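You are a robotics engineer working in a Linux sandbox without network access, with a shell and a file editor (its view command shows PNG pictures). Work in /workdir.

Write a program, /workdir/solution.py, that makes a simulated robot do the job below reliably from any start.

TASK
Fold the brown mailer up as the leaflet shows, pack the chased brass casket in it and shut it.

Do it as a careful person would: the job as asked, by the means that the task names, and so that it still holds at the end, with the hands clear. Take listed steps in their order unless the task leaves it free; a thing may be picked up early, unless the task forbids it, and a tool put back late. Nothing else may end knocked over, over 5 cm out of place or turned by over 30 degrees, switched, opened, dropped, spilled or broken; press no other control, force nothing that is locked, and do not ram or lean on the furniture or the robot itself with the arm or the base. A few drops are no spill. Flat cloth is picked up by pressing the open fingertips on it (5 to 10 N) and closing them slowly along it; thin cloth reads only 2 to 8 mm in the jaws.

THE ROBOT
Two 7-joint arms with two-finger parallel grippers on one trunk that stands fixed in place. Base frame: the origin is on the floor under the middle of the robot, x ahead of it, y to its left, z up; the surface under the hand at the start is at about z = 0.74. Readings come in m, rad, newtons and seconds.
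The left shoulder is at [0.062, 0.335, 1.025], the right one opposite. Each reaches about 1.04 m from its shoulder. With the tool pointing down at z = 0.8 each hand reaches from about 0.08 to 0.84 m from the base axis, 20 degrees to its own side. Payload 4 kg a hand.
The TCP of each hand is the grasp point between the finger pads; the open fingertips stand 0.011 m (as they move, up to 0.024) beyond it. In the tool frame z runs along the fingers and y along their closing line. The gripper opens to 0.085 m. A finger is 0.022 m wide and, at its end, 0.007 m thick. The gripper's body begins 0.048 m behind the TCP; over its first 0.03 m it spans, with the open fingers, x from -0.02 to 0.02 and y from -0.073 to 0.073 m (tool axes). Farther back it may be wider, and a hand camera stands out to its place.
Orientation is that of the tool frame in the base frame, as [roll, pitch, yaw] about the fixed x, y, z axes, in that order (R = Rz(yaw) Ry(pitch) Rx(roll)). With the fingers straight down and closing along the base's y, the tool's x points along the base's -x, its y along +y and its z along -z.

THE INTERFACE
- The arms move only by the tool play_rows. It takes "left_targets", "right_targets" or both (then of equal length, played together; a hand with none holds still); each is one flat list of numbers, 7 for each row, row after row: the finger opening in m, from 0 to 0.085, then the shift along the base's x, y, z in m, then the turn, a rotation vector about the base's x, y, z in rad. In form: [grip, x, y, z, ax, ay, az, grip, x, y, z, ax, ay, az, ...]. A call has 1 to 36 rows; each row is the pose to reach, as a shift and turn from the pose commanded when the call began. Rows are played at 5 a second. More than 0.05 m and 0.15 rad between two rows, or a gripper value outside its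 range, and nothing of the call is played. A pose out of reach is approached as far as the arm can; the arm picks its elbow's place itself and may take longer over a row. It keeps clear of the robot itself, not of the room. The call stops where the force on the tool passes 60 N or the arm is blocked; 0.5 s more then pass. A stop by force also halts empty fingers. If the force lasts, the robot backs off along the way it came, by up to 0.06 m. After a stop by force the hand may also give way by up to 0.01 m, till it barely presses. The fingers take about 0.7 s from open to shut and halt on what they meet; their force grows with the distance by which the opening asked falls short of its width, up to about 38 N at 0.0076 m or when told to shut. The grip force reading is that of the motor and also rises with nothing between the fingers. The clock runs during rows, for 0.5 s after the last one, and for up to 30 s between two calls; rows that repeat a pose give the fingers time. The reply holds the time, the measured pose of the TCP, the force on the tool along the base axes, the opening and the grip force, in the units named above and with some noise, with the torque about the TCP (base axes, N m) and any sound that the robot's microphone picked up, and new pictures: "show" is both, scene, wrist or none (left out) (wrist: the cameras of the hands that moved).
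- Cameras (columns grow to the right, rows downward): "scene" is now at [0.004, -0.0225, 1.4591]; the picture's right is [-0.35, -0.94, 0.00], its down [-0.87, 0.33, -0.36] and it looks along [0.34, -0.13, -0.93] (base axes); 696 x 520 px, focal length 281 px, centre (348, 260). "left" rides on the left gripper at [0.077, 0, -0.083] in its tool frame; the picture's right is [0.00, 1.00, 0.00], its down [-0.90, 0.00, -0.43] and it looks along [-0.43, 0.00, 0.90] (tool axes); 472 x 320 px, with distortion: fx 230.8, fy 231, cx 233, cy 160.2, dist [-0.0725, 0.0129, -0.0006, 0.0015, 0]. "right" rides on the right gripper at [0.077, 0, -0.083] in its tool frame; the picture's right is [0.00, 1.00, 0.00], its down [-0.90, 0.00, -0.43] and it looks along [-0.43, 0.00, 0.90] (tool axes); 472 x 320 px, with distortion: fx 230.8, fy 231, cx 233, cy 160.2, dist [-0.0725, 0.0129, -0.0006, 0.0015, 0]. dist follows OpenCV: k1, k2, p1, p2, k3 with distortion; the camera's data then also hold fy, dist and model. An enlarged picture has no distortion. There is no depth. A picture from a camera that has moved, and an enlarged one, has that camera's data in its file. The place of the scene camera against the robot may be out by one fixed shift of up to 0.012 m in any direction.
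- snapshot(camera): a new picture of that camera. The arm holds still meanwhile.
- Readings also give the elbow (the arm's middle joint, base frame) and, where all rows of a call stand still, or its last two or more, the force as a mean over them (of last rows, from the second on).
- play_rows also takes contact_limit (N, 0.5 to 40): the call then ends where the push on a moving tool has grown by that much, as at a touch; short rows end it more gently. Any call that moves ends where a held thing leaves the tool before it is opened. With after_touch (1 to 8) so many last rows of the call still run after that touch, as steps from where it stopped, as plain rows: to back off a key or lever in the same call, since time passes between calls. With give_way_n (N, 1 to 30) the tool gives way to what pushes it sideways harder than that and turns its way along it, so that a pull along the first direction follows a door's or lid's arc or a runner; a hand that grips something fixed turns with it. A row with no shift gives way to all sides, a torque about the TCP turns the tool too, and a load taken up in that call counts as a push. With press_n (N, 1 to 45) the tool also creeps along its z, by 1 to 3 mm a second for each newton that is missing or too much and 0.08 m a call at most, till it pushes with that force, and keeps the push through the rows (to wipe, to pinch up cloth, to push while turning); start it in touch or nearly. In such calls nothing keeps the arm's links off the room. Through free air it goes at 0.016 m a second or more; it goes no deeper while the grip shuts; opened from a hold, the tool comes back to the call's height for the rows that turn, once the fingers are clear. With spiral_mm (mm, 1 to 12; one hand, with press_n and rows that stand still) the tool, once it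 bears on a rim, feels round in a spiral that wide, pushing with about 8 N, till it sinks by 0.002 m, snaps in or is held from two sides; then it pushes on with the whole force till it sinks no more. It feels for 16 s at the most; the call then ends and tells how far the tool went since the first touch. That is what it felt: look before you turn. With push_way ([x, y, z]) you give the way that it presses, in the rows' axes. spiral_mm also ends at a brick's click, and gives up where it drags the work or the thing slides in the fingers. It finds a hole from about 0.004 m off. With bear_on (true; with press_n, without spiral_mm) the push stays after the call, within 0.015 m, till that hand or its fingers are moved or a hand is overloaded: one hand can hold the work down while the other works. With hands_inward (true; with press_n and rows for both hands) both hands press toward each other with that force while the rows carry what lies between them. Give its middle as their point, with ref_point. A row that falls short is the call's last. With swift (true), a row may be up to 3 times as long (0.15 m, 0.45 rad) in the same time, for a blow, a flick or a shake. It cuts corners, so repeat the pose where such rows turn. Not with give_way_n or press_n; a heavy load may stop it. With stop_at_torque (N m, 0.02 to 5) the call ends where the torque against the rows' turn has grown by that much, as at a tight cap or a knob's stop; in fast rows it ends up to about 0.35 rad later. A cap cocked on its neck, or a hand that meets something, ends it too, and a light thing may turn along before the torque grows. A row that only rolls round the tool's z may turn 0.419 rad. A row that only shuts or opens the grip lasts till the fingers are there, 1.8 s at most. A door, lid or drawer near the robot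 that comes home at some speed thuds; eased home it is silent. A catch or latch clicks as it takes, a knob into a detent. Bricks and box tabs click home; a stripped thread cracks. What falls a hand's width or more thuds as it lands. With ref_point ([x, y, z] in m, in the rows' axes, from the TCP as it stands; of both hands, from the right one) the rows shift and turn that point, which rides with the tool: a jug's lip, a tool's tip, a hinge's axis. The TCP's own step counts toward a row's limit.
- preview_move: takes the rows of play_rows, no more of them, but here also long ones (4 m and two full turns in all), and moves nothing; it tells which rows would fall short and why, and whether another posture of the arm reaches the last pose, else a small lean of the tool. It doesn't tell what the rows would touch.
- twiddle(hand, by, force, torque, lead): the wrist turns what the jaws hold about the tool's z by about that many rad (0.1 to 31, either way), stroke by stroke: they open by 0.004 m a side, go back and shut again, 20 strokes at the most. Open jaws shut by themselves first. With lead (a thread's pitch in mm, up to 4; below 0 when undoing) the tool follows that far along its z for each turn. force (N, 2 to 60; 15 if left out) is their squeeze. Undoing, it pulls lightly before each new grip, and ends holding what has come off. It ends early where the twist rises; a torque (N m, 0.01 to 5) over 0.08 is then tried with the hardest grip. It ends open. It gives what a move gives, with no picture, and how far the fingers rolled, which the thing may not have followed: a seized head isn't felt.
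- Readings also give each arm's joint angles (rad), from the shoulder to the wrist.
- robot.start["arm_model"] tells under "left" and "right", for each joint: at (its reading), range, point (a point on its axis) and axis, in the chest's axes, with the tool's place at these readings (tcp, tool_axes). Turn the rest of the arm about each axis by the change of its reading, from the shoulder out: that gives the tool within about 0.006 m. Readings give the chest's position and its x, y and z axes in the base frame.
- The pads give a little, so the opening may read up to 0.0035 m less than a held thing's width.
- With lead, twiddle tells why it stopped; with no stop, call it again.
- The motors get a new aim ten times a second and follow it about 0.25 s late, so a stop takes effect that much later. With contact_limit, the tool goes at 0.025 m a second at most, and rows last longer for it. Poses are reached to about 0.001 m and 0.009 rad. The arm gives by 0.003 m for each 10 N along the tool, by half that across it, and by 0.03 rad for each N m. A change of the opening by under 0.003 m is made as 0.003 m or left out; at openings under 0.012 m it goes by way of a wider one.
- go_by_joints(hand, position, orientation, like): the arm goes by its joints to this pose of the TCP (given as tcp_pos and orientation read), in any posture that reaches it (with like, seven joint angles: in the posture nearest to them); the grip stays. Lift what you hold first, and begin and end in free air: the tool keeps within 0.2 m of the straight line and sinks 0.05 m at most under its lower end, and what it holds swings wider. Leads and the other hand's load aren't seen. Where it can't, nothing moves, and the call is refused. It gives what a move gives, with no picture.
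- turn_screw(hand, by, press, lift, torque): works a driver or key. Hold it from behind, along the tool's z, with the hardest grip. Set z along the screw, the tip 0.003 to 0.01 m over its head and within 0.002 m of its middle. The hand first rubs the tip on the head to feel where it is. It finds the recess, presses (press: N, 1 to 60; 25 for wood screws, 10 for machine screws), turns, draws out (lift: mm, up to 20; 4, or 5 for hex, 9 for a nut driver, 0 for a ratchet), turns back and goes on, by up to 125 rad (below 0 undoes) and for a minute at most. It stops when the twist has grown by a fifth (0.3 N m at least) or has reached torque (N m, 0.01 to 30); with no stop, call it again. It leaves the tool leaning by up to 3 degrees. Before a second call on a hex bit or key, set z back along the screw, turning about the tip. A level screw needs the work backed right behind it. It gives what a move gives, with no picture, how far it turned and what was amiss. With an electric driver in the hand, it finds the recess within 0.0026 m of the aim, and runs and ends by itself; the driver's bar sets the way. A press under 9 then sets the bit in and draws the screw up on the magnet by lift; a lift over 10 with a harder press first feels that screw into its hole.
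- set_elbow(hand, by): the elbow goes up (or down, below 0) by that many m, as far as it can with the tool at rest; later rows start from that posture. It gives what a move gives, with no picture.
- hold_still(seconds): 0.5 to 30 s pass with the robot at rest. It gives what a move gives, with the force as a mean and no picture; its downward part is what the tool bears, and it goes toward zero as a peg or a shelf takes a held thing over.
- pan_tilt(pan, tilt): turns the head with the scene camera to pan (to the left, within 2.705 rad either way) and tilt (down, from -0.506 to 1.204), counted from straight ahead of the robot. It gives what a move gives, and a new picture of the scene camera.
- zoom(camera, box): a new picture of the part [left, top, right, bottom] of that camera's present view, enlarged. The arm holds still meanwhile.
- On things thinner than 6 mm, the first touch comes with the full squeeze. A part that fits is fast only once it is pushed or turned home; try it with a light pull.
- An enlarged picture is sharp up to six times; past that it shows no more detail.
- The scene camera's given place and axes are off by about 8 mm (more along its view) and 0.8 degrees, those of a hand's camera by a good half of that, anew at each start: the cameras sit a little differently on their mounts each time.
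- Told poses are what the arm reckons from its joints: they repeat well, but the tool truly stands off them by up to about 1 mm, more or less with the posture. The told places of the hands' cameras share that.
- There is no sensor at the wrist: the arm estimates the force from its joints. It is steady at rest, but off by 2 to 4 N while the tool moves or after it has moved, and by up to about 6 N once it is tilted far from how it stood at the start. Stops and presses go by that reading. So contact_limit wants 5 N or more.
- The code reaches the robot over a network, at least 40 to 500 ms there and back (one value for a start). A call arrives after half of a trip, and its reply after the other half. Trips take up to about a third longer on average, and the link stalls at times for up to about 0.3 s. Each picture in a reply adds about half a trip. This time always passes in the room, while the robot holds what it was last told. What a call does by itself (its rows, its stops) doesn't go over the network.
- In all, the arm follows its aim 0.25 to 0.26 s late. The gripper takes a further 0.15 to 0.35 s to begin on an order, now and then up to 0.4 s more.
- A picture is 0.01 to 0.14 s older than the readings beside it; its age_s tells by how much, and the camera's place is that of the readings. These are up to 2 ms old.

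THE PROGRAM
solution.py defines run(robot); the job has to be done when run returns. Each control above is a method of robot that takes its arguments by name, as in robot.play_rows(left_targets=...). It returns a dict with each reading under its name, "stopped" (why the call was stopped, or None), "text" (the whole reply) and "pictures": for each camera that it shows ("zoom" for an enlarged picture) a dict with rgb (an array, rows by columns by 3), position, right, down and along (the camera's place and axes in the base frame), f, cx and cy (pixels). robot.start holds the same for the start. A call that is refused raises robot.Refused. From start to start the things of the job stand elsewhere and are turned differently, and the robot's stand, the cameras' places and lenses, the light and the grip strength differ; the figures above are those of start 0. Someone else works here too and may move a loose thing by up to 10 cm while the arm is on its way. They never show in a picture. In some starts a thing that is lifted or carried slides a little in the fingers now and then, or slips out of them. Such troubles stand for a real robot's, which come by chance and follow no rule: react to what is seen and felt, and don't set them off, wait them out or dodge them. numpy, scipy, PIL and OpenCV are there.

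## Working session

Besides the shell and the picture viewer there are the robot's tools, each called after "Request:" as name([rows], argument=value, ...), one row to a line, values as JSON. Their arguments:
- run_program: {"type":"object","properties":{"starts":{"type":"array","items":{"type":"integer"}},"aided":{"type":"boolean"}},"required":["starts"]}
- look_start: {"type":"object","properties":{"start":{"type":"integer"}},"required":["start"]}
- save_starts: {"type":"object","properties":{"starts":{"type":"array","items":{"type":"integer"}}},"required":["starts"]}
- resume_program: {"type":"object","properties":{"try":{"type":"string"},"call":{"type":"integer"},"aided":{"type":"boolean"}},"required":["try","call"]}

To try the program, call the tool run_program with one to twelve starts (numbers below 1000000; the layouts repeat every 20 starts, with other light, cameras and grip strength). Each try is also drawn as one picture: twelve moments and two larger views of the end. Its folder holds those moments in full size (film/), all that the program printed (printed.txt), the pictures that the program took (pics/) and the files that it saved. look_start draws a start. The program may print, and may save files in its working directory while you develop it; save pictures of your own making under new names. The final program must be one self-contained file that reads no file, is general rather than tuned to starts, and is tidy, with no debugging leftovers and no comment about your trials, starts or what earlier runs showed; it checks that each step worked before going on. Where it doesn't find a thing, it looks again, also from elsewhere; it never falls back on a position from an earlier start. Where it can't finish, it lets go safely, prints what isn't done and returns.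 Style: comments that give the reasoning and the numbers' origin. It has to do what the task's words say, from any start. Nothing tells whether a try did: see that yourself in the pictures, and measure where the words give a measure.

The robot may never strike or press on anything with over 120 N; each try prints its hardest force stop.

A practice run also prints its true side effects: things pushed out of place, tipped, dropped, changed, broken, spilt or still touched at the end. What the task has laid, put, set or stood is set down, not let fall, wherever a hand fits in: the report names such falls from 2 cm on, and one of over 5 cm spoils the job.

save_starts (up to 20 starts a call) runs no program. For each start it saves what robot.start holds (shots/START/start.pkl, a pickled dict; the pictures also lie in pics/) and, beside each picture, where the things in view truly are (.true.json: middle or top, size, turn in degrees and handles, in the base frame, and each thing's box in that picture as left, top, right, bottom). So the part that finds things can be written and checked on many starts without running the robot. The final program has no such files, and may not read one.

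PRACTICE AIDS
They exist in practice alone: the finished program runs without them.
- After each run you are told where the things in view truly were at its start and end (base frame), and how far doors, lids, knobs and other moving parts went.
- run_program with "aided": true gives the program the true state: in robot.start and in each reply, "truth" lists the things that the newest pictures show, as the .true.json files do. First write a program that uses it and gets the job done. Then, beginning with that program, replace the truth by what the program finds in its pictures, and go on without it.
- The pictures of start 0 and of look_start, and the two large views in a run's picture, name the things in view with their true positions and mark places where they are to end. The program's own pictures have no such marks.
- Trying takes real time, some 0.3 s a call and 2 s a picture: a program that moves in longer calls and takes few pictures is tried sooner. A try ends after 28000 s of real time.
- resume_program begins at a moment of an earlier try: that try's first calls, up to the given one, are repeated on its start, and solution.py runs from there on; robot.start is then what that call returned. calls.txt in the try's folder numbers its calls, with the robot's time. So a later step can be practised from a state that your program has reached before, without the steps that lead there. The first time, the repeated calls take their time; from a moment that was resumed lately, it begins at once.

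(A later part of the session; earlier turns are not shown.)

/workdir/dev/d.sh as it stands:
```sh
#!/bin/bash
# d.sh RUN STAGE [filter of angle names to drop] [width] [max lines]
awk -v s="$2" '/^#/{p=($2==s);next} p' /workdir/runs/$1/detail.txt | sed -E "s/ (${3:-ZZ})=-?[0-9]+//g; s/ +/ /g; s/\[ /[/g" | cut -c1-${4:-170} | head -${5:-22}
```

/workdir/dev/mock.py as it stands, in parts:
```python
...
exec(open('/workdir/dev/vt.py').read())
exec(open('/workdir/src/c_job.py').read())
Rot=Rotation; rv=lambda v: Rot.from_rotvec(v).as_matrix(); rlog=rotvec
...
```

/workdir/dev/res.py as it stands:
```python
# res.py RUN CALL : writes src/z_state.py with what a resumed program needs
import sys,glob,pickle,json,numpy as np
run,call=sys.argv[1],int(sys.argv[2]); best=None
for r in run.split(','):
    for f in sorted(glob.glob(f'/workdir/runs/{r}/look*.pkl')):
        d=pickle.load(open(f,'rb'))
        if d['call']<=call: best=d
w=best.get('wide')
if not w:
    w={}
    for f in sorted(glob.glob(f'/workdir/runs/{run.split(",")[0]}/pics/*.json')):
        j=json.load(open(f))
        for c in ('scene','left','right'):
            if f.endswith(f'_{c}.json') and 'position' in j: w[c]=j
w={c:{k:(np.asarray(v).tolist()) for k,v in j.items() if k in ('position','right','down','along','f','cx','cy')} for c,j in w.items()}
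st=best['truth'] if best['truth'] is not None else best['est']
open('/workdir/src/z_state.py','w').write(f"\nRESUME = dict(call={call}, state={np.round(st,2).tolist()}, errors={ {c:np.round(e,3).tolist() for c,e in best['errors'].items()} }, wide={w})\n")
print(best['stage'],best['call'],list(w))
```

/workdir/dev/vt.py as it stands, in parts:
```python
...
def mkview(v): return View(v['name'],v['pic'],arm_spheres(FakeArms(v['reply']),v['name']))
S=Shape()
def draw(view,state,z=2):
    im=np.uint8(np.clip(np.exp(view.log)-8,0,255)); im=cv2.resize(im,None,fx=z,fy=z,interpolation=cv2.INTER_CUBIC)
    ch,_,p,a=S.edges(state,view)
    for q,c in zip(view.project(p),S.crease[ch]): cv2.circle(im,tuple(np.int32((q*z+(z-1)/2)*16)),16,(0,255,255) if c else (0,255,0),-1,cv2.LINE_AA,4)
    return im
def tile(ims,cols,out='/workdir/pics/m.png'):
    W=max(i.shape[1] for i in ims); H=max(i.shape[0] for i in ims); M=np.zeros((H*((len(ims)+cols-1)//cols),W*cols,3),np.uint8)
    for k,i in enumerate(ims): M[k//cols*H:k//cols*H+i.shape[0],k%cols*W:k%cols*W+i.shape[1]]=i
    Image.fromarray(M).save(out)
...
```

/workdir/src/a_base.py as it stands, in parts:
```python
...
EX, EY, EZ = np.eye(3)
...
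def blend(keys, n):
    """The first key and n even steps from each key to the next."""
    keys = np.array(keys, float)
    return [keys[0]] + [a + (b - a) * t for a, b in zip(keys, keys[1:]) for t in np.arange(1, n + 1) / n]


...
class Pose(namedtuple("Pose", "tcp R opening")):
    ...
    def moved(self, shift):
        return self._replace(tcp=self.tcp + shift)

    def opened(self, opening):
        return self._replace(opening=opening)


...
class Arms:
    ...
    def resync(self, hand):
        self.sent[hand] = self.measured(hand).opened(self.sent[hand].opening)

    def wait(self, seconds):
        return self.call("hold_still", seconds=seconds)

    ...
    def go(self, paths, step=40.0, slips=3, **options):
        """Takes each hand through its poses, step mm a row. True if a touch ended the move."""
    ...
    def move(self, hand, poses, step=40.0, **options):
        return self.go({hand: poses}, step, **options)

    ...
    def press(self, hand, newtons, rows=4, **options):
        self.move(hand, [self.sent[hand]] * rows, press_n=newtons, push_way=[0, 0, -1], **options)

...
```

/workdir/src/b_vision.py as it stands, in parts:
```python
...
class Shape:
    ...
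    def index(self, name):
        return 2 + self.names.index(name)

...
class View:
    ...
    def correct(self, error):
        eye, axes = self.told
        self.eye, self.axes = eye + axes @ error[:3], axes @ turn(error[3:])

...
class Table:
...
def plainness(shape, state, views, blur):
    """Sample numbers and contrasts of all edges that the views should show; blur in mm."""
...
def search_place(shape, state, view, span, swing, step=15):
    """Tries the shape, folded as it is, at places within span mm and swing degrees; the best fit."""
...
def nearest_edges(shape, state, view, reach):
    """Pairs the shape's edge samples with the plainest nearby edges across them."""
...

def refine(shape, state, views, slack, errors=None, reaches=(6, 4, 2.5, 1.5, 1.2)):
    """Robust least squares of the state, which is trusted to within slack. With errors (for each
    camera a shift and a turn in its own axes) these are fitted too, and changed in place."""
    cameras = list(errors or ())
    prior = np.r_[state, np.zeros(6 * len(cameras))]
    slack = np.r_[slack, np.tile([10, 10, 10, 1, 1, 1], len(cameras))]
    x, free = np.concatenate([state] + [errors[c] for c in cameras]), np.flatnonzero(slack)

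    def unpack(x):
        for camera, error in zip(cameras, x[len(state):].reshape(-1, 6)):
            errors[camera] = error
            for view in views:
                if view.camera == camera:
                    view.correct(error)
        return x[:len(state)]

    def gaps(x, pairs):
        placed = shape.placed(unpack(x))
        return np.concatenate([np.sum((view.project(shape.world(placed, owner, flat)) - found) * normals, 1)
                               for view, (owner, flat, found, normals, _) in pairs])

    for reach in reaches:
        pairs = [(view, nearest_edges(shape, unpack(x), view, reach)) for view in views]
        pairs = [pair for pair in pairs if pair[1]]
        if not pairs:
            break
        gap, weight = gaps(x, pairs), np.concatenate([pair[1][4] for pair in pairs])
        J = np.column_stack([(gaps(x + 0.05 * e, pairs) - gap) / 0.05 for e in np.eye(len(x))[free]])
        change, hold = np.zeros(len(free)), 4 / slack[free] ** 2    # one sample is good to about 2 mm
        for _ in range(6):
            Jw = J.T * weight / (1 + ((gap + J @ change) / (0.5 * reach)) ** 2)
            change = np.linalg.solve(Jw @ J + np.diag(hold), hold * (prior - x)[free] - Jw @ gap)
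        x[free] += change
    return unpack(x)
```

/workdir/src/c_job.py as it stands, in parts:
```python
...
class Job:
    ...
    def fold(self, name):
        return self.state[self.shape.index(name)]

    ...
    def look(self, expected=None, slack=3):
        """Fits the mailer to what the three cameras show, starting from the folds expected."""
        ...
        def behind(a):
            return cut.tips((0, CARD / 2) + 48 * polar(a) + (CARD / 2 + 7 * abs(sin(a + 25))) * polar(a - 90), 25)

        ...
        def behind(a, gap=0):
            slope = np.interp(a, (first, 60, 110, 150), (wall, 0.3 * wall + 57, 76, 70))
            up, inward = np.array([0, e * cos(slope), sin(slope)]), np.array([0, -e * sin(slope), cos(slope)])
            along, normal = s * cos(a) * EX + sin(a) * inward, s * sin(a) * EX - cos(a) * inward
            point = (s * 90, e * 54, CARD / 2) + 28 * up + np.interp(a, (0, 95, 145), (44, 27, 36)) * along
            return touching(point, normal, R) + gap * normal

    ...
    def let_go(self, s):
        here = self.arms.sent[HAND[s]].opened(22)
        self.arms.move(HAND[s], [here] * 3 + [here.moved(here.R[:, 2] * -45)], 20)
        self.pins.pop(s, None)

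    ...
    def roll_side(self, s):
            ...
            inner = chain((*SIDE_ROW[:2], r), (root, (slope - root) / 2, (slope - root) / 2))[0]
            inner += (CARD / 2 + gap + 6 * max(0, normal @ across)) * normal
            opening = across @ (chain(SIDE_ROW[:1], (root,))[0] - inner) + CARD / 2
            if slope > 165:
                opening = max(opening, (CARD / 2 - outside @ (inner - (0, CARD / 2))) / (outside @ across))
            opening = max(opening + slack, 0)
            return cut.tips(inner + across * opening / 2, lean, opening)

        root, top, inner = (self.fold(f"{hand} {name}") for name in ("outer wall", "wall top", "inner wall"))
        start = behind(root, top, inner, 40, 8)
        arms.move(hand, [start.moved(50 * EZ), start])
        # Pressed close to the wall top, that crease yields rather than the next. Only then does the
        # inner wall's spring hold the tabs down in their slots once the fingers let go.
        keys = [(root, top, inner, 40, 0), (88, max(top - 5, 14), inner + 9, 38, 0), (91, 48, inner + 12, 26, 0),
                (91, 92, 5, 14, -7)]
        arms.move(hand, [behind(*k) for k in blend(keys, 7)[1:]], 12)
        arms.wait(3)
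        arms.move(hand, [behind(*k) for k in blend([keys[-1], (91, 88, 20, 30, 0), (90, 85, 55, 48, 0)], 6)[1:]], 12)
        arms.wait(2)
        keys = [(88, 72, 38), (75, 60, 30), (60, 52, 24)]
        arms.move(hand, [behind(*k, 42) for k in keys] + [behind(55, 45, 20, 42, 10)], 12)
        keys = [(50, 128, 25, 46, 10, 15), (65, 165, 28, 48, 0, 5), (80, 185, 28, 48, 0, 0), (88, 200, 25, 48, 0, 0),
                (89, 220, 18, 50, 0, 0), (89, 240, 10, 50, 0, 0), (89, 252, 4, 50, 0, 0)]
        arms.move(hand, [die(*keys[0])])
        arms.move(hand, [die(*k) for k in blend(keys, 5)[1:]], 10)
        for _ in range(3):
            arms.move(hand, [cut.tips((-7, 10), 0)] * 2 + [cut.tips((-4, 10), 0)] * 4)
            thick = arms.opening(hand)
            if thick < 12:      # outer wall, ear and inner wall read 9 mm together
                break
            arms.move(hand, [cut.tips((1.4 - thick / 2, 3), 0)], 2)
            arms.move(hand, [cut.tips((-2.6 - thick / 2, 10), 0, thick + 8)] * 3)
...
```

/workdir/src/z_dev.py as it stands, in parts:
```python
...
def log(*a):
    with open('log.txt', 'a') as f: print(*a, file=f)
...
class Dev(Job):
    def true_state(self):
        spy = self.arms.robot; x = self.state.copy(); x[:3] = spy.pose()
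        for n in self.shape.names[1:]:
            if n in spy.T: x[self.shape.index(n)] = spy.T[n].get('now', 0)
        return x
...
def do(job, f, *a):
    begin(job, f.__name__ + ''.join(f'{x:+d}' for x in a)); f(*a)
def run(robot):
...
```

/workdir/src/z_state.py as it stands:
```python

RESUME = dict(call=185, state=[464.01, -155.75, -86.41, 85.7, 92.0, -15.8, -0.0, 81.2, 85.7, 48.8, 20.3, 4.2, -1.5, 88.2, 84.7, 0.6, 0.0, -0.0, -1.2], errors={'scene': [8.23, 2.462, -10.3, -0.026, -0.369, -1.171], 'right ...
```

Request:
resume_program(try="044_start0", call=185, aided=true)

```text
start 0: the program ran to its end; ended at 403 s after 2 calls; force stops 0; side effects: mailer left back ear is still touched; mailer right side is still touched; mailer right inner is still touched; picture: runs/047_start0/film.png
truly, at the start (base frame, m): brown mailer middle [0.385, -0.175, 0.741], turned -42.0 degrees; chased brass casket middle [0.482, 0.148, 0.756], turned -176.0 degrees; brown mailer inside top [0.387, -0.172, 0.743], turned -42.0 degrees; brown mailer right inner wall middle [0.522, -0.299, 0.741], turned to 0.0 degrees (shut 90.0, open 0.0); brown mailer right wall top middle [0.499, -0.278, 0.741], turned to 0.0 degrees (shut 90.0, open 0.0); brown mailer right outer wall middle [0.475, -0.256, 0.741], turned to -0.0 degrees (shut 90.0, open 0.0); brown mailer right front ear middle [0.415, -0.311, 0.741], turned to -0.0 degrees (shut 90.0, open 0.0); brown mailer right back ear middle [0.523, -0.19, 0.741], turned to 0.0 degrees (shut 90.0, open 0.0); brown mailer right lid wing middle [0.571, -0.122, 0.741], turned to 0.0 degrees (shut 90.0, open 0.0); brown mailer tuck flap middle [0.546, 0.004, 0.741], turned to -0.0 degrees (shut 90.0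, open 0.0); brown mailer front wall middle [0.33, -0.236, 0.741], turned to 0.0 degrees (shut 90.0, open 0.0); brown mailer back wall middle [0.44, -0.113, 0.741], turned to -0.0 degrees (shut 90.0, open 0.0); brown mailer left lid wing middle [0.418, 0.016, 0.741], turned to 0.0 degrees (shut 90.0, open 0.0); brown mailer lid middle [0.494, -0.053, 0.741], turned to -0.0 degrees (shut 90.0, open 0.0); leaflet middle [0.798, -0.084, 0.873], turned -101.0 degrees; brown mailer left back ear middle [0.355, -0.038, 0.741], turned to 0.0 degrees (shut 90.0, open 0.0)
truly, at the end (base frame, m): brown mailer middle [0.473, -0.157, 0.745], turned -82.0 degrees; chased brass casket middle [0.482, 0.148, 0.756], turned -176.0 degrees; brown mailer inside top [0.477, -0.157, 0.746], turned -82.0 degrees; brown mailer right inner wall middle [0.484, -0.238, 0.78], turned to 105.2 degrees (shut 90.0, open 0.0); brown mailer right outer wall middle [0.486, -0.249, 0.777], turned to 90.2 degrees (shut 90.0, open 0.0); brown mailer right wall top middle [0.485, -0.244, 0.806], turned to 66.0 degrees (shut 90.0, open 0.0); brown mailer right front ear middle [0.453, -0.25, 0.777], turned to 89.7 degrees (shut 90.0, open 0.0); brown mailer left back ear middle [0.489, -0.061, 0.768], turned to 84.0 degrees (shut 90.0, open 0.0); brown mailer left front ear middle [0.427, -0.07, 0.771], turned to 84.7 degrees (shut 90.0, open 0.0); brown mailer left lid wing middle [0.523, -0.043, 0.85], turned to -1.2 degrees (shut 90.0, open 0.0); brown mailer left outer wall middle [0.456, -0.037, 0.742], turned to 1.8 degrees (shut 90.0, open 0.0); brown mailer left wall top middle [0.451, -0.005, 0.742], turned to 0.1 degrees (shut 90.0, open 0.0); brown mailer front wall middle [0.417, -0.164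, 0.773], turned to 85.2 degrees (shut 90.0, open 0.0); brown mailer back wall middle [0.525, -0.149, 0.773], turned to 91.5 degrees (shut 90.0, open 0.0); brown mailer right lid wing middle [0.552, -0.246, 0.857], turned to -1.5 degrees (shut 90.0, open 0.0); brown mailer left inner wall middle [0.447, 0.026, 0.742], turned to 0.0 degrees (shut 90.0, open 0.0)
truly, parts that move: brown mailer right inner wall turns from 90 (shut) to 0 (open) degrees: 0 at the start, 0 to 111 on the way, 105.2 at the end; brown mailer right wall top turns from 90 (shut) to 0 (open) degrees: 0 at the start, 0 to 69.1 on the way, 66 at the end; brown mailer right outer wall turns from 90 (shut) to 0 (open) degrees: -0 at the start, -0 to 90.2 on the way, 90.2 at the end; brown mailer right front ear turns from 90 (shut) to 0 (open) degrees: -0 at the start, -0 to 89.7 on the way, 89.7 at the end; brown mailer right back ear turns from 90 (shut) to 0 (open) degrees: 0 at the start, 0 to 0 on the way, 0 at the end; brown mailer right lid wing turns from 90 (shut) to 0 (open) degrees: 0 at the start, -1.5 to 0 on the way, -1.5 at the end; brown mailer tuck flap turns from 90 (shut) to 0 (open) degrees: -0 at the start, -0 to -0 on the way, -0 at the end; brown mailer front wall turns from 90 (shut) to 0 (open) degrees: 0 at the start, 0 to 85.2 on the way, 85.2 at the end
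```

```bash
cd /workdir; dev/d.sh 047_start0 a 'L[A-Z]*|TF|R[BF]E' 200; cat runs/047_start0/log.txt
```

```text
186 400 play r [88.1 0.2 11.9] o15.6 F[1.4 1. -1.6] | BW=92 FW=85 RIW=106 ROW=90 RWT=67 | [-0.8 -1.2 -0.3] 0 
187 403 play r [89.7 18.9 26.4] o16.0 F[4.9 -4.2 -3.3] | BW=92 FW=85 RIW=105 ROW=90 RWT=66 | [8.8 -2.7 4.4] 2 right hand out of reach, approached as far as the arm can: row 6 (row 6: joint 4 at its en
FAILED a 187 .py", line 1269, in exp
    arms.move(hand, [at(10, 22, 20, 15), at(22, 27, 40, 15)], 6)
    ~~~~~~~~~^^^^^^^^^^^^^^^^^^^^^^^^^^^^^^^^^^^^^^^^^^^^^^^^^^^
  File "solution.py", line 194, in move
    return self.go({hand: poses}, step, **options)
           ~~~~~~~^^^^^^^^^^^^^^^^^^^^^^^^^^^^^^^^
  File "solution.py", line 181, in go
    raise Setback(why)
<run_path>.Setback: a pose is out of reach
```

```bash
cd /workdir; python3 - <<'E'
s=open('src/c_job.py').read()
a=s.index('        root, top, inner = (self.fold('); b=s.index('        keys = [(50, 128, 25')
s=s[:a]+'''        root, top, inner = (self.fold(f"{hand} {name}") for name in ("outer wall", "wall top", "inner wall"))
        start = behind(root, top, inner, 30, 8)
        arms.move(hand, [start.moved(50 * EZ), start])
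        # Pressed close to the wall top, that crease yields rather than the next. Only then does the
        # inner wall's spring hold the tabs down in their slots once the fingers let go.
        keys = [(root, top, inner, 30, 0), (90, 30, 8, 22, 0), (92, 60, 10, 14, 0), (92, 85, 8, 11, -2)]
        for k in range(3):
            arms.move(hand, [behind(*k) for k in blend(keys[k:k + 2], 7)[1:]], 12)
        arms.press(hand, 15, rows=8)
        arms.press(hand, 25, rows=12)
        arms.move(hand, [behind(*k) for k in blend([(91, 88, 8, 14, 0), (91, 88, 20, 30, 0), (90, 85, 55, 48, 0)], 6)], 12)
        arms.resync(hand)
        arms.wait(2)
        keys = [(88, 72, 38), (75, 60, 30), (60, 52, 24)]
        arms.move(hand, [behind(*k, 42) for k in keys] + [behind(55, 45, 20, 42, 10)], 12)
'''+s[b:]
open('src/c_job.py','w').write(s)
E
cat > src/z_exp.py <<'E'

def exp(job):
    arms = job.arms; job.pins[-1] = 'ear'; arms.sent['left'] = arms.sent['left'].opened(0); arms.sent['right'] = arms.sent['right'].opened(0)
    def ok(h): assert job.true_state()[job.shape.index(h + ' outer wall')] > 85
    do(job, job.roll_side, 1); ok('right')
    job.let_go(-1); job.look()
    do(job, job.seat_side, 1, -22); ok('right')
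    do(job, job.raise_side, -1)
    do(job, job.roll_side, -1); ok('left')
    do(job, job.seat_side, -1, 0)
    for f in [(job.wing, -1), (job.wing, 1), (job.tuck,), (job.pack,), (job.shut,), (job.press_lid,)]: do(job, *f)
E
python3 dev/res.py 044_start0 178; dev/b.sh src/a_base.py src/b_vision.py src/c_job.py src/z_dev.py src/z_state.py src/z_exp.py
```

```text
first_side 178 ['left', 'right', 'scene']
```

Request:
resume_program(try="044_start0", call=178, aided=true)

```text
start 0: the program ran to its end; ended at 739 s after 152 calls; force stops 0; side effects: none; picture: runs/048_start0/film.png
truly, at the start (base frame, m): brown mailer middle [0.385, -0.175, 0.741], turned -42.0 degrees; chased brass casket middle [0.482, 0.148, 0.756], turned -176.0 degrees; brown mailer inside top [0.387, -0.172, 0.743], turned -42.0 degrees; brown mailer right inner wall middle [0.522, -0.299, 0.741], turned to 0.0 degrees (shut 90.0, open 0.0); brown mailer right wall top middle [0.499, -0.278, 0.741], turned to 0.0 degrees (shut 90.0, open 0.0); brown mailer right outer wall middle [0.475, -0.256, 0.741], turned to -0.0 degrees (shut 90.0, open 0.0); brown mailer right front ear middle [0.415, -0.311, 0.741], turned to -0.0 degrees (shut 90.0, open 0.0); brown mailer right back ear middle [0.523, -0.19, 0.741], turned to 0.0 degrees (shut 90.0, open 0.0); brown mailer right lid wing middle [0.571, -0.122, 0.741], turned to 0.0 degrees (shut 90.0, open 0.0); brown mailer tuck flap middle [0.546, 0.004, 0.741], turned to -0.0 degrees (shut 90.0, open 0.0); brown mailer front wall middle [0.33, -0.236, 0.741], turned to 0.0 degrees (shut 90.0, open 0.0); brown mailer back wall middle [0.44, -0.113, 0.741], turned to -0.0 degrees (shut 90.0, open 0.0); brown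 mailer left lid wing middle [0.418, 0.016, 0.741], turned to 0.0 degrees (shut 90.0, open 0.0); brown mailer lid middle [0.494, -0.053, 0.741], turned to -0.0 degrees (shut 90.0, open 0.0); leaflet middle [0.798, -0.084, 0.873], turned -101.0 degrees; brown mailer left back ear middle [0.355, -0.038, 0.741], turned to 0.0 degrees (shut 90.0, open 0.0)
truly, at the end (base frame, m): brown mailer middle [0.466, -0.153, 0.741], turned -84.0 degrees; chased brass casket middle [0.461, -0.152, 0.759], turned 97.0 degrees; brown mailer inside top [0.47, -0.152, 0.743], turned -84.0 degrees; brown mailer left wall top middle [0.456, -0.063, 0.798], turned to 93.0 degrees (shut 90.0, open 0.0); brown mailer right wall top middle [0.476, -0.242, 0.798], turned to 93.8 degrees (shut 90.0, open 0.0); brown mailer right front ear middle [0.446, -0.246, 0.769], turned to 89.5 degrees (shut 90.0, open 0.0); brown mailer left outer wall middle [0.456, -0.06, 0.77], turned to 89.5 degrees (shut 90.0, open 0.0); brown mailer right outer wall middle [0.477, -0.246, 0.77], turned to 89.5 degrees (shut 90.0, open 0.0); brown mailer left inner wall middle [0.456, -0.067, 0.77], turned to 86.3 degrees (shut 90.0, open 0.0); brown mailer right inner wall middle [0.476, -0.239, 0.77], turned to 85.5 degrees (shut 90.0, open 0.0); brown mailer left lid wing middle [0.458, -0.073, 0.775], turned to 95.1 degrees (shut 90.0, open 0.0); brown mailer left back ear middle [0.486, -0.06, 0.768], turned to 89.5 degrees (shut 90.0, open 0.0); brown mailer left front ear middle [0.426, -0.067, 0.769], turned to 89.5 degrees (shut 90.0, open 0.0); brown mailer right lid wing middle [0.476, -0.23, 0.776], turned to 101.8 degrees (shut 90.0, open 0.0); brown mailer right back ear middle [0.506, -0.239,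 0.768], turned to 89.5 degrees (shut 90.0, open 0.0); brown mailer lid middle [0.467, -0.153, 0.796], turned to 91.5 degrees (shut 90.0, open 0.0)
truly, parts that move: brown mailer right inner wall turns from 90 (shut) to 0 (open) degrees: 0 at the start, -0.9 to 109.8 on the way, 85.5 at the end; brown mailer right wall top turns from 90 (shut) to 0 (open) degrees: 0 at the start, 0 to 98.3 on the way, 93.8 at the end; brown mailer right outer wall turns from 90 (shut) to 0 (open) degrees: -0 at the start, -0 to 91 on the way, 89.5 at the end; brown mailer right front ear turns from 90 (shut) to 0 (open) degrees: -0 at the start, -26.2 to 149 on the way, 89.5 at the end; brown mailer right back ear turns from 90 (shut) to 0 (open) degrees: 0 at the start, -16.1 to 141.8 on the way, 89.5 at the end; brown mailer right lid wing turns from 90 (shut) to 0 (open) degrees: 0 at the start, -1.7 to 172 on the way, 101.8 at the end; brown mailer tuck flap turns from 90 (shut) to 0 (open) degrees: -0 at the start, -0 to 103.3 on the way, 88 at the end; brown mailer front wall turns from 90 (shut) to 0 (open) degrees: 0 at the start, 0 to 145.7 on the way, 89.4 at the end
```

```bash
cd /workdir; dev/d.sh 048_start0 roll_side+1 'L[A-Z]*|TF|R[BF]E' 150; cut -c1-180 runs/048_start0/log.txt | head -24
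```

```text
179 373 play r [159.9 0.4 74.6] o0.0 F[0.7 -0.3 3.1] | BW=92 RIW=16 ROW=21 RWT=50 | [0.2 0.7 -0.1] 0 
180 376 play r [80.3 -0.8 84.8] o0.0 F[1. -0.7 1.6] | BW=92 RIW=8 ROW=85 RWT=38 | [-0.2 0.5 -0.2] 0 
181 378 play r [70.8 -0.7 68.5] o0.0 F[-1.9 -0.2 5. ] | BW=92 RIW=12 ROW=90 RWT=59 | [-0.2 0.7 -0.2] 0 
182 380 play r [71. -0.6 61.4] o0.0 F[-0.3 -0.8 6.3] | BW=92 RIW=13 ROW=88 RWT=79 | [-0.2 0.7 -0.2] 0 
183 382 play r [71.1 -0.8 60.6] o0.0 F[0. -3. 13.9] | BW=92 RIW=14 ROW=88 RWT=80 | [-0.2 0.7 -0.2] 0 
184 386 play r [71. -0.7 60.3] o0.0 F[1.1 -5.6 25.4] | BW=92 RIW=14 ROW=88 RWT=80 | [-0.2 0.7 -0.2] 0 
185 389 play r [48.4 -1. 25.6] o0.0 F[-3.3 0.5 3.1] | BW=91 FW=86 RIW=41 ROW=90 RWT=98 | [-1.2 0.1 -0.2] 0 
186 392 hold | BW=91 FW=86 RIW=41 ROW=90 RWT=98 | [-1.2 0.1 -0.2] 0 
187 395 play r [117.9 0.2 99.3] o0.0 F[-0.7 -1.2 -0.2] | BW=91 RIW=20 ROW=51 RWT=56 | [0.3 -0.2 0.4] 0 
188 396 play r [137.1 0.5 86. ] o54.0 F[-0.9 -1.1 -0.3] | BW=91 RIW=20 ROW=51 RWT=56 | [0.5 -0.2 0.4] 0 
189 404 play r [82.2 0.5 11.5] o32.8 F[-2. -0.7 0.8] | BW=91 FW=86 RIW=63 ROW=89 RWT=92 | [-0. -0.4 0.2] 0 stopped in row 33 (right hand): the held th
190 405 play r [82.6 0.3 11.6] o24.8 F[1.1 0.3 0.1] | BW=91 FW=86 RIW=66 ROW=89 RWT=95 | [-0. -0.2 0.2] 0 
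191 407 play r [90.2 0.3 12.5] o9.2 F[1. -2.7 4.7] | BW=91 FW=86 RIW=110 ROW=90 RWT=70 | [-0. 0.1 0.2] 0 
192 409 play r [90. 0.1 100.6] o30.4 F[-1.2 -0.8 -0.4] | BW=91 RIW=100 ROW=90 RWT=79 | [0.1 -0.8 0.7] 0 
193 411 play r [208.3 -33.4 150.3] o0.0 F[-1.2 -0. -0.3] | BW=91 FW=86 RIW=100 RWT=79 | [0.7 -0.9 0.9] 0 
197 415 play l [-90.3 15.4 82.3] o22.0 F[-1.1 0.6 -0.9] | BW=91 FW=86 RWT=80 | [-0.7 -0.8 -0. ] 0 
198 416 play l [-210.7 -4.1 150.5] o0.0 F[0.9 0.8 -0.6] | RIW=99 ROW=90 RWT=80 | [-0.7 -1. -0. ] 0 
51 c196 t411 roll_side+1 [ 465.4 -155.9  -85.4] err [0.8 1.  0.1] RBE=90+5 RFE=90-7 ROW=90-1 RWT=80+0 RIW=100+2  
52 c201 t416 roll_side+1 [ 464.8 -155.7  -85.2] err [0.1 1.1 0.3] RBE=90+5 RFE=90+6  
53 c209 t427 seat_side+1-22 [ 465.1 -156.2  -85.1] err [0.7 0.7 0.4] FW=88-0 BW=91+1 RBE=90+4 RFE=90+5 RWT=95-4 RIW=85+6 clicks 2
54 c229 t472 raise_side-1 [ 465.7 -154.7  -84.9] err [0.5 1.3 0.6] RFE=89+4 LOW=49+0 LWT=19-5 LIW=5+4 clicks 2
55 c246 t513 roll_side-1 [ 465.6 -152.   -84.2] err [0.4 1.  0.3] RFE=89+6 LBE=90+8 LFE=90-6 LOW=90-1 LWT=80-0 LIW=99+0 clicks 2
56 c254 t525 seat_side-1+0 [ 465.9 -151.8  -84.4] err [0.5 1.2 0.3] FW=89-0 BW=90+2 L=-16-4 RFE=90+5 LBE=90-4 LFE=90-5 LWT=93-1 LIW=87+3 clicks 4
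57 c267 t568 wing-1 [ 466.2 -151.8  -84.2] err [0.2 1.2 0.4] L=-25-2 RFE=90+5 LBE=90+7 LFE=90-5 LIW=87+4 LLW=102+0 clicks 4
58 c285 t619 wing+1 [ 466.  -152.7  -83.5] err [-0.2  1.5  0.7] L=-34-3 RBE=90+5 RFE=90+5 RLW=102+2 LLW=95+7 clicks 4
59 c297 t656 tuck [ 464.9 -151.7  -83.4] err [-0.1  1.   0.4] TF=54+3 RBE=90+6 RFE=90+6 RIW=86+3 RLW=102+3 LBE=90-4 LFE=90+7 clicks 4
60 c310 t684 pack [ 464.9 -151.8  -83.4] err [-0.1  0.8  0.4] RBE=90+6 RFE=90-4 RLW=102+3 LBE=90+7 LFE=90+5 LIW=86+4 clicks 4
61 c322 t722 shut [ 465.  -151.9  -83.3] err [-1.   0.8  0.5] FW=90+3 L=70+1 TF=102+1 RWT=94+3 RIW=86+5 LBE=90-5 LFE=90-4 LIW=86+5 LLW=95-4 clicks 4
62 c330 t738 press_lid [ 465.2 -151.9  -83.5] err [-1.1  0.8  0. ] L=92-2 TF=88+6 RBE=90-4 LBE=90-4 LFE=90-5 LIW=86-3 clicks 4
```

```bash
cd /workdir
python3 - <<'E'
s=open('src/c_job.py').read()
a=s.index('        start = behind(root, top, inner, 30, 8)'); b=s.index('        keys = [(88, 72, 38), (75')
s=s[:a]+'''        arms.move(hand, [behind(root, top, inner, 85, 22), behind(root, top, inner, 30, 12)])
        # Pressed close to the wall top, that crease yields rather than the next. Only then does the
        # inner wall's spring hold the tabs down in their slots once the fingers let go.
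        keys = [(root, top, inner, 30, 0), (90, 30, 8, 22, 0), (93, 60, 10, 14, 0), (93, 85, 8, 11, -2),
                (92, 88, 20, 30, 0), (90, 85, 55, 48, 0)]
        arms.move(hand, [behind(*k) for k in blend(keys, 7)], 12)
        arms.wait(3.5)
'''+s[b:]
open('src/c_job.py','w').write(s)
E
cat >> dev/vt.py <<'E'

def load(f):
    d=pickle.load(open(f,'rb'))
    for v in d['views']:
        if v['pic']['rgb'].ndim<3: v['pic']['rgb']=cv2.imdecode(v['pic']['rgb'],1)
    d['V']=[mkview(v) for v in d['views']]
    for v in d['V']: v.correct(d['errors'][v.camera])
    return d
E
cat > dev/v7.py <<'E'
exec(open('/workdir/dev/vt.py').read())
for n in (0,8,17,12):
    d=load(f'/workdir/runs/044_start{n}/look01.pkl'); print(n,d['est'][:3]-d['truth'][:3],d['truth'][:3]); 
    for c,e in d['errors'].items(): print('  ',c,e)
    print('  ',[(v.camera[0],v.log.shape[:2],round(float(plainness(S,d['est'],[v],1.2)[1].mean()),2),len(plainness(S,d['est'],[v],1.2)[1])) for v in d['V']])
tile([draw(v,d['est'],1) for v in d['V'][1:6]],3)
E
python3 dev/v7.py
```

```text
0 [ 0.45 -0.12  0.47] [ 384.74 -174.7   -42.08]
   scene [  8.23   2.46 -10.3   -0.03  -0.37  -1.17]
   right [ 6.6  -4.75  0.43  0.24  0.11 -0.11]
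   left [-0.82  2.37 -6.29 -0.16 -0.42 -0.08]
   [('s', (520, 696), 0.85, 395), ('s', (520, 696), 0.86, 395), ('r', (319, 472), 0.88, 299), ('r', (319, 472), 0.9, 319), ('l', (319, 472), 0.88, 287), ('l', (319, 472), 0.92, 256), ('s', (520, 696), 0.86, 395)]
8 [ 0.18 -0.7  -0.05] [346.07 -38.69 -81.97]
   scene [ 3.92 -5.93 -0.94  0.39 -0.03 -0.56]
   right [-2.33  2.7  -0.85  0.38 -0.11  0.19]
   left [ 4.16  2.84 -1.36  0.52 -0.03  0.46]
   [('s', (520, 696), 0.85, 395), ('s', (520, 696), 0.86, 395), ('r', (319, 472), 0.85, 311), ('r', (319, 472), 0.84, 203), ('l', (319, 472), 0.91, 312), ('l', (319, 472), 0.91, 312), ('s', (520, 696), 0.85, 395)]
17 [ 0.72 -0.03 -0.25] [ 372.78 -172.22  -69.71]
   scene [-7.06 -0.81 -8.29  0.23  0.19  0.72]
   right [ 4.35 -0.82 -5.39 -0.32 -0.6   0.46]
   left [ 1.95 -1.08 -1.83  0.3  -0.87  0.36]
   [('s', (520, 696), 0.88, 395), ('s', (520, 696), 0.88, 395), ('r', (319, 472), 0.9, 349), ('r', (319, 472), 0.92, 315), ('l', (319, 472), 0.87, 352), ('l', (319, 472), 0.83, 228), ('s', (520, 696), 0.89, 395)]
12 [ 6.35 -5.47  1.09] [ 464.56 -119.89 -108.83]
   scene [ 14.4   -3.02 -15.77  -1.5    0.36  -0.15]
   right [-4.97 -1.14 13.51 -0.32 -1.06  0.94]
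   left [-20.71 -10.4    8.43  -1.82   1.69   0.48]
   [('s', (520, 696), 0.82, 395), ('s', (520, 696), 0.85, 395), ('r', (319, 472), 0.32, 326), ('r', (319, 472), 0.14, 285), ('l', (319, 472), 0.43, 359), ('l', (319, 472), 0.62, 218), ('s', (520, 696), 0.83, 395)]
```

View /workdir/pics/m.png

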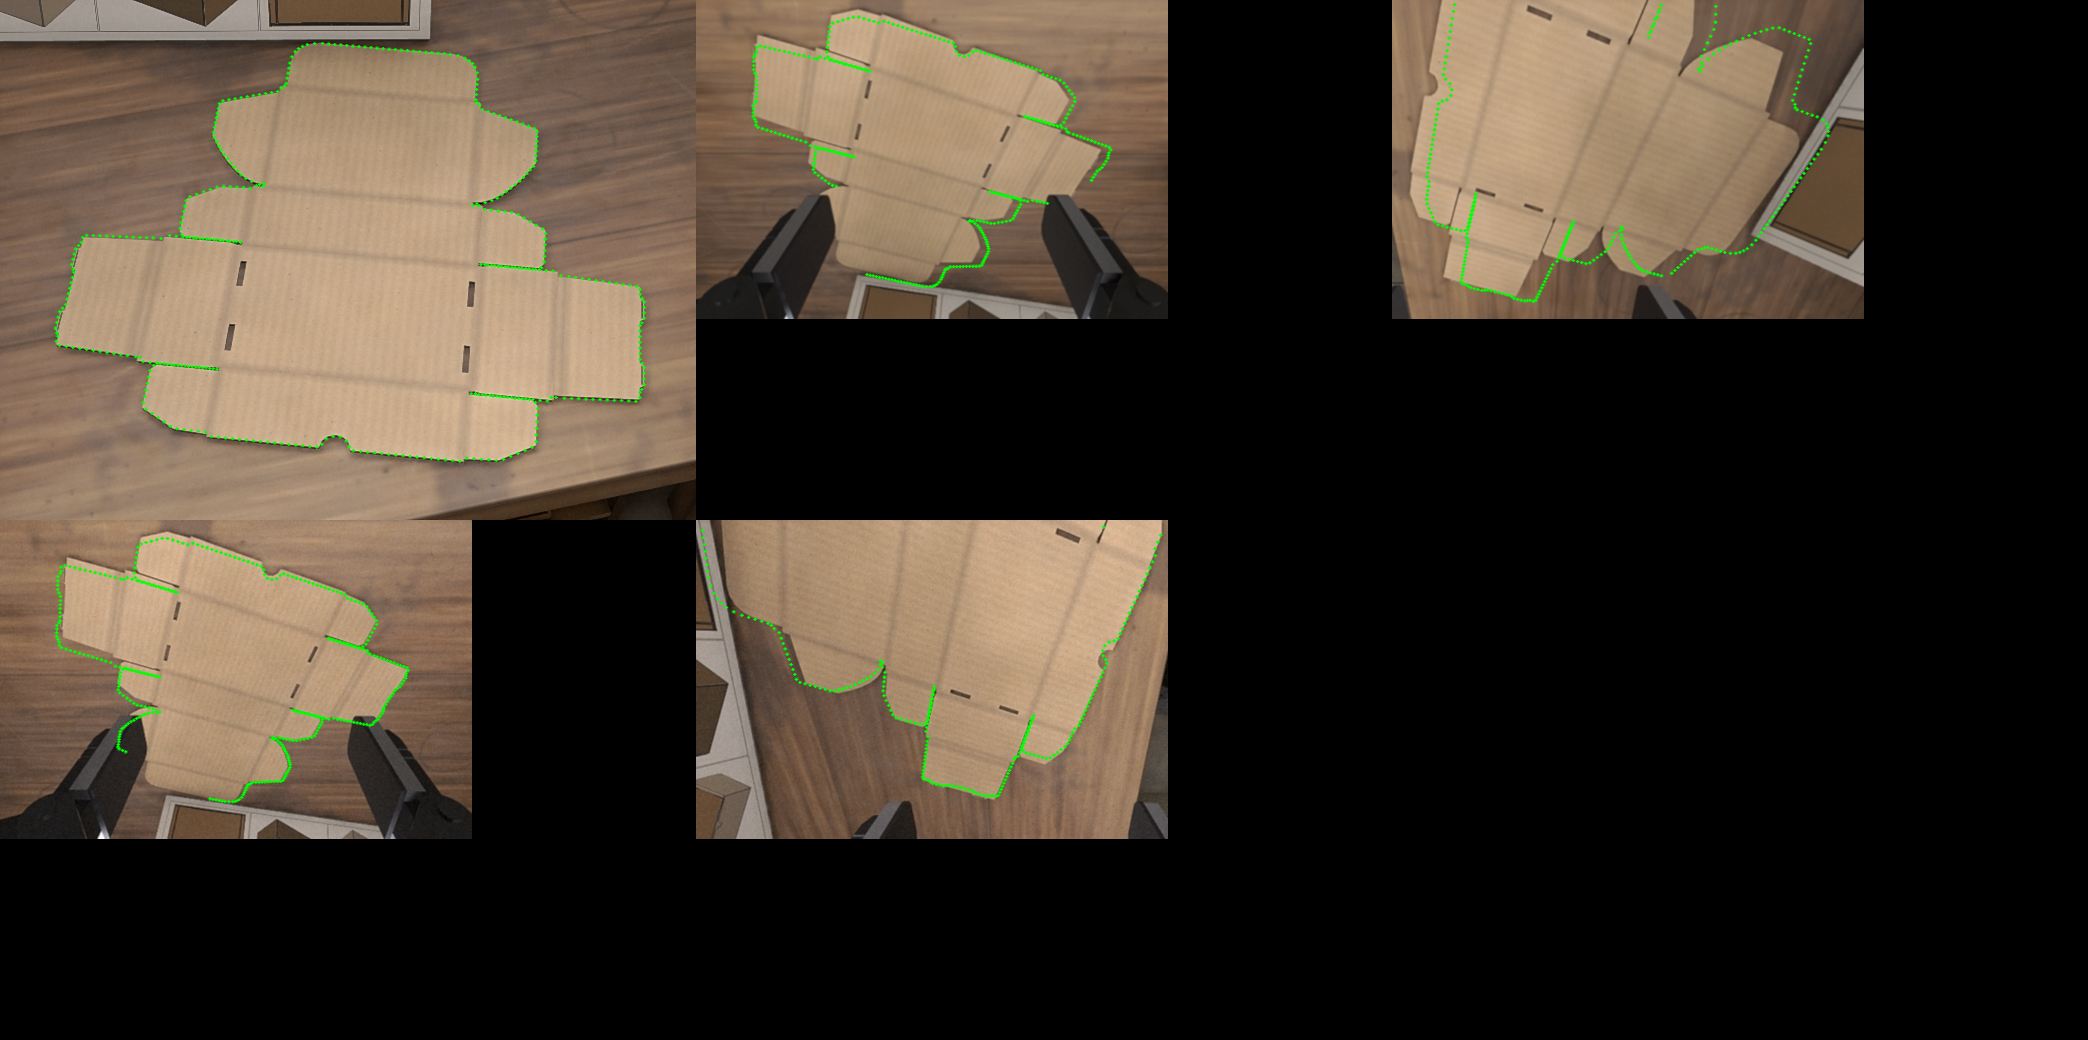

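```bash
cd /workdir; python3 - <<'E'
s=open('src/b_vision.py').read()
s=s.replace('''def refine(shape, state, views, slack, errors=None, reaches=(6, 4, 2.5, 1.5, 1.2)):
    """Robust least squares of the state, which is trusted to within slack. With errors (for each
    camera a shift and a turn in its own axes) these are fitted too, and changed in place."""''','''def refine(shape, state, views, slack, errors=None, reaches=(6, 4, 2.5, 1.5, 1.2), pairs=None):
    """Robust least squares of the state, which is trusted to within slack. With errors (for each
    camera a shift and a turn in its own axes) these are fitted too, and changed in place.
    Pairs, if given, are those of the first round."""''')
s=s.replace('''        pairs = [(view, nearest_edges(shape, unpack(x), view, reach)) for view in views]
''','''        pairs = pairs or [(view, nearest_edges(shape, unpack(x), view, reach)) for view in views]
''')
s=s.replace('''        x[free] += change
    return unpack(x)
''','''        x[free] += change
        pairs = None
    return unpack(x)


def calibrate(shape, state, views, errors):
    """The blank's place and the cameras' errors. Before that the views may disagree by 30 mm, too much
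    to tell which edge is which, so each finds the blank by itself first."""
    pairs = [(view, nearest_edges(shape, search_place(shape, state, view, 40, 8, 8), view, 5)) for view in views]
    slack = np.r_[30, 30, 5, np.zeros(len(state) - 3)]
    return refine(shape, state, views, slack, errors, (30, 8, 6, 4, 2.5, 1.5, 1.2, 1.2), pairs)
''')
open('src/b_vision.py','w').write(s)
E
cat > dev/v7.py <<'E'
exec(open('/workdir/dev/vt.py').read())
for n in (0,8,17,12):
    d=load(f'/workdir/runs/044_start{n}/look01.pkl'); V=d['V']
    for v in V: v.correct(np.zeros(6))
    t=time.time(); st=np.zeros(len(S.names)+2); st[:3]=430,-110,-90; st=search_place(S,st,V[0],260,180); t1=time.time()
    err={c:np.zeros(6) for c in d['errors']}; e=calibrate(S,st,V[1:6],err)
    print(n,st[:3]-d['truth'][:3],e[:3]-d['truth'][:3],round(t1-t,1),round(time.time()-t1,1),[round(float(plainness(S,e,[v],1.2)[1].mean()),2) for v in V[1:6]])
    if n==12: print(err)
E
python3 dev/v7.py
```

```text
0 [ 2.68  2.58 -0.84] [ 0.47 -0.12  0.46] 1.5 0.9 [0.86, 0.88, 0.9, 0.88, 0.92]
8 [-11.15   5.2   -0.66] [ 0.18 -0.71 -0.04] 1.4 1.0 [0.86, 0.85, 0.84, 0.91, 0.91]
17 [-2.65 -3.03  0.59] [ 0.73 -0.05 -0.25] 1.5 0.9 [0.88, 0.9, 0.92, 0.87, 0.84]
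12 [32.69  9.64  1.04] [-0.93 -0.32 -0.38] 1.4 0.9 [0.85, 0.8, 0.86, 0.83, 0.88]
{'scene': array([  4.59,   3.73, -19.35,  -1.51,   0.64,   1.27]), 'right': array([ 2.72,  1.23,  5.69,  0.16, -0.55,  0.22]), 'left': array([-3.88, -0.86,  3.23, -0.16,  0.04,  0.34])}
```

```bash
cd /workdir; sed -i 's/search_place(shape, state, view, 40, 8, 8), view, 5)/search_place(shape, state, view, 60, 7, 10), view, 5)/; s/may disagree by 30 mm/may disagree by 40 mm/' src/b_vision.py; python3 dev/v7.py | head -4
cat > dev/v8.py <<'E'
exec(open('/workdir/dev/vt.py').read())
def short(n): return ''.join(w[0] for w in n.replace('wing', 'lid wing').replace('tuck', 'tuck flap').split()).upper()
def score(st,V): return np.sum(plainness(S,st,V,1.2)[1]-0.3)
for run in sys.argv[1:]:
  last=None
  for f in sorted(glob.glob(f'/workdir/runs/{run}/look*.pkl')):
    d=load(f)
    if d['prior'] is None: continue
    V=d['V'][-3:]; e=d['est']; tr=d['truth']; s0=score(e,V); out=[]
    for n in S.names[1:]:
        i=S.index(n)
        if d['slacks'][i]>=10:
            A=np.arange(-30,131,4.); sc=[]
            for a in A: x=e.copy(); x[i]=a; sc.append(score(x,V))
            sc=np.array(sc); far=abs(A-tr[i])>18; near=abs(A-tr[i])<8
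            out.append(f"{short(n)}={tr[i]:.0f}:{A[sc.argmax()]:.0f}({sc[near].max()-sc[far].max():+.0f})")
    p=plainness(S,e,V,1.2)[1]
    print(f[-6:-4],d['stage'],f'{p.mean():.2f}/{len(p)}',[round(float(plainness(S,e,[v],1.2)[1].mean()),2) for v in V],*out)
E
python3 dev/v8.py 044_start17 048_start0 2>&1 | cut -c1-170
```

```text
0 [ 2.68  2.58 -0.84] [ 0.46 -0.1   0.47] 1.5 0.8 [0.86, 0.88, 0.9, 0.88, 0.92]
8 [-11.15   5.2   -0.66] [ 0.17 -0.71 -0.05] 1.5 0.9 [0.86, 0.85, 0.84, 0.91, 0.91]
17 [-2.65 -3.03  0.59] [ 0.71 -0.04 -0.25] 1.5 0.8 [0.88, 0.9, 0.92, 0.87, 0.83]
12 [32.69  9.64  1.04] [-0.92 -0.31 -0.39] 1.7 0.9 [0.85, 0.8, 0.86, 0.83, 0.88]
02 slide 0.84/878 [0.87, 0.84, 0.81]
03 break_front 0.85/866 [0.87, 0.84, 0.84] FW=16:18(+41) L=7:6(+144) TF=1:2(+54)
04 back_wall 0.63/820 [0.64, 0.63, 0.63] BW=81:82(+63) L=-14:-18(+62) RBE=-1:-2(+9) LBE=-1:-2(+8)
05 push_back 0.69/853 [0.68, 0.73, 0.65] BW=71:70(+106)
06 front_wall 0.62/987 [0.63, 0.58, 0.65] FW=86:86(+63) RFE=-12:-10(+18) LFE=-12:-10(+22)
07 ear-1+1 0.69/727 [0.67, 0.6, 0.75] BW=72:70(+85) LBE=82:82(+35)
08 ear-1-1 0.68/765 [0.68, 0.61, 0.71] FW=75:74(+73) LFE=83:82(+28)
09 ear+1+1 0.72/742 [0.7, 0.78, 0.68] BW=70:70(+81) RBE=83:86(+32)
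10 ear+1-1 0.72/769 [0.68, 0.79, 0.7] FW=75:74(+100) RFE=84:86(+32)
11 first_side 0.67/777 [0.66, 0.72, 0.6] FW=87:86(+84)
12 first_side 0.64/832 [0.63, 0.74, 0.52] ROW=50:50(+84) RWT=22:14(+44) RIW=3:10(+49)
13 first_side 0.66/889 [0.6, 0.75, 0.63] BW=90:90(+68) LBE=86:86(+14)
14 roll_side+1 0.64/836 [0.62, 0.65, 0.66] RBE=90:98(+7) RFE=89:82(+5) ROW=90:90(+67) RWT=80:74(+23) RIW=99:106(+23)
15 look 0.69/1081 [0.68, 0.65, 0.75]
16 seat_side+1-22 0.68/1082 [0.67, 0.63, 0.74] FW=88:90(+77) BW=90:90(+135) RWT=93:90(+26) RIW=87:94(+20)
51 roll_side+1 0.67/860 [0.72, 0.62, 0.68] RBE=90:98(+10) RFE=90:78(+6) ROW=90:90(+63) RWT=80:82(+33) RIW=100:102(+26)
52 roll_side+1 0.73/1107 [0.74, 0.68, 0.74]
53 seat_side+1-22 0.71/1115 [0.74, 0.62, 0.71] FW=88:90(+80) BW=91:94(+127) RWT=95:90(+41) RIW=85:94(+24)
54 raise_side-1 0.73/792 [0.79, 0.66, 0.72] LOW=49:50(+84) LWT=19:14(+46) LIW=5:10(+48)
55 roll_side-1 0.65/732 [0.71, 0.61, 0.62] LBE=90:82(+12) LFE=90:82(+20) LOW=90:90(+71) LWT=80:86(+56) LIW=99:106(+39)
56 seat_side-1+0 0.67/731 [0.72, 0.68, 0.62] FW=89:90(+73) BW=90:90(+54) LWT=93:98(+55) LIW=87:94(+44)
57 wing-1 0.64/779 [0.68, 0.62, 0.62] L=-25:-26(+73) LLW=102:102(+30)
58 wing+1 0.66/834 [0.67, 0.64, 0.66] L=-34:-30(+40) RLW=102:102(+29)
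59 tuck 0.68/1283 [0.72, 0.64, 0.64] TF=54:58(+29)
60 pack 0.69/1170 [0.75, 0.58, 0.7]
61 shut 0.64/1135 [0.66, 0.6, 0.65] L=70:70(+33) TF=102:106(+49)
62 press_lid 0.67/1031 [0.79, 0.59, 0.56] L=92:90(+109) TF=88:94(+9)
```

```bash
cd /workdir; ls shots | tr '\n' ' '; ls shots/0 shots/0/pics; python3 - <<'E'
import json,glob,numpy as np
for n in range(20):
    f=glob.glob(f'/workdir/shots/{n}/pics/*scene.true.json')
    if not f: continue
    T=json.load(open(f[0])); T=T if isinstance(T,list) else T.get('things',T)
    T={t['name']:t for t in T}
    if n==0: print(T['leaflet'])
    L=T.get('leaflet'); m=T['brown mailer']; c=T.get('chased brass casket')
    print(n,'blank',m['centre'][:2],m['yaw'],'leaf',L and (L['centre'],L['yaw']),'cask',c and (c['centre'][:2],c['yaw']))
E
ls dev/v[1-6].py; head -30 dev/v6.py
```

```text
0 1 10 11 12 13 14 15 16 17 18 19 2 3 4 5 6 7 8 9 shots/0:
pics
start.pkl

shots/0/pics:
000_left.json
000_left.png
000_left.true.json
000_right.json
000_right.png
000_right.true.json
000_scene.json
000_scene.png
000_scene.true.json
{'name': 'leaflet', 'centre': [0.798, -0.084, 0.873], 'size': [0.42, 0.193, 0.265], 'yaw': -101.0, 'tilt': 0, 'foot_top_z': [0.74, 1.005], 'box': [192, 20, 349, 155]}
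0 blank [0.385, -0.175] -42.0 leaf ([0.798, -0.084, 0.873], -101.0) cask ([0.482, 0.148], -176.0)
1 blank [0.393, -0.074] -107.0 leaf None cask ([0.472, 0.204], 112.0)
2 blank [0.402, -0.013] -120.0 leaf None cask ([0.421, 0.274], 143.0)
3 blank [0.391, -0.149] -79.0 leaf ([0.794, -0.2, 0.873], -78.0) cask ([0.418, 0.166], -116.0)
4 blank [0.408, -0.219] -106.0 leaf None cask ([0.444, 0.188], -119.0)
5 blank [0.431, -0.103] -76.0 leaf None cask ([0.408, 0.206], -35.0)
6 blank [0.4, -0.114] -117.0 leaf None cask ([0.464, 0.247], 113.0)
7 blank [0.389, -0.129] -99.0 leaf None cask ([0.429, 0.223], 130.0)
8 blank [0.346, -0.039] -82.0 leaf None cask ([0.355, 0.221], -42.0)
9 blank [0.422, -0.143] -120.0 leaf None cask ([0.473, 0.155], 142.0)
10 blank [0.433, -0.209] -65.0 leaf None cask ([0.51, 0.154], -97.0)
11 blank [0.425, -0.164] -101.0 leaf None cask ([0.441, 0.222], 111.0)
12 blank [0.465, -0.12] -109.0 leaf None cask ([0.531, 0.255], -119.0)
13 blank [0.444, -0.134] -101.0 leaf None cask ([0.419, 0.208], 87.0)
14 blank [0.382, -0.059] -61.0 leaf None cask ([0.394, 0.219], -38.0)
15 blank [0.328, -0.224] -61.0 leaf ([0.763, -0.233, 0.873], -104.0) cask ([0.402, 0.182], 173.0)
16 blank [0.393, -0.098] -89.0 leaf None cask ([0.482, 0.241], 25.0)
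17 blank [0.373, -0.172] -70.0 leaf None cask ([0.392, 0.19], -85.0)
18 blank [0.434, -0.125] -94.0 leaf None cask ([0.466, 0.178], 32.0)
19 blank [0.446, -0.093] -78.0 leaf None cask ([0.527, 0.199], -119.0)
dev/v1.py
dev/v2.py
dev/v3.py
dev/v4.py
dev/v5.py
dev/v6.py
exec(open('/workdir/dev/vt.py').read())
import json
for n in range(20):
    d=pickle.load(open(f'/workdir/shots/{n}/start.pkl','rb'))
    v=View('scene',d['pictures']['scene'],arm_spheres(FakeArms(d),'scene'))
    J=json.load(open(f'/workdir/shots/{n}/pics/000_scene.true.json')); J=J if isinstance(J,list) else J.get('things',J); m=[x for x in J if x['name']=='brown mailer'][0]
    tp=np.array([m['centre'][0]*1000,m['centre'][1]*1000,m['yaw']])
    s0=np.zeros(len(S.names)+2); s0[:3]=(450,-50,-90); s0=search_place(S,s0,v,260,180)
    s1=refine(S,s0,[v],np.r_[20,20,5,np.zeros(len(s0)-3)],None,(12,8,6,4,3))
    print(n,s0[:3]-tp,s1[:3]-tp,plainness(S,s1,[v],2)[1].mean().round(2))
```

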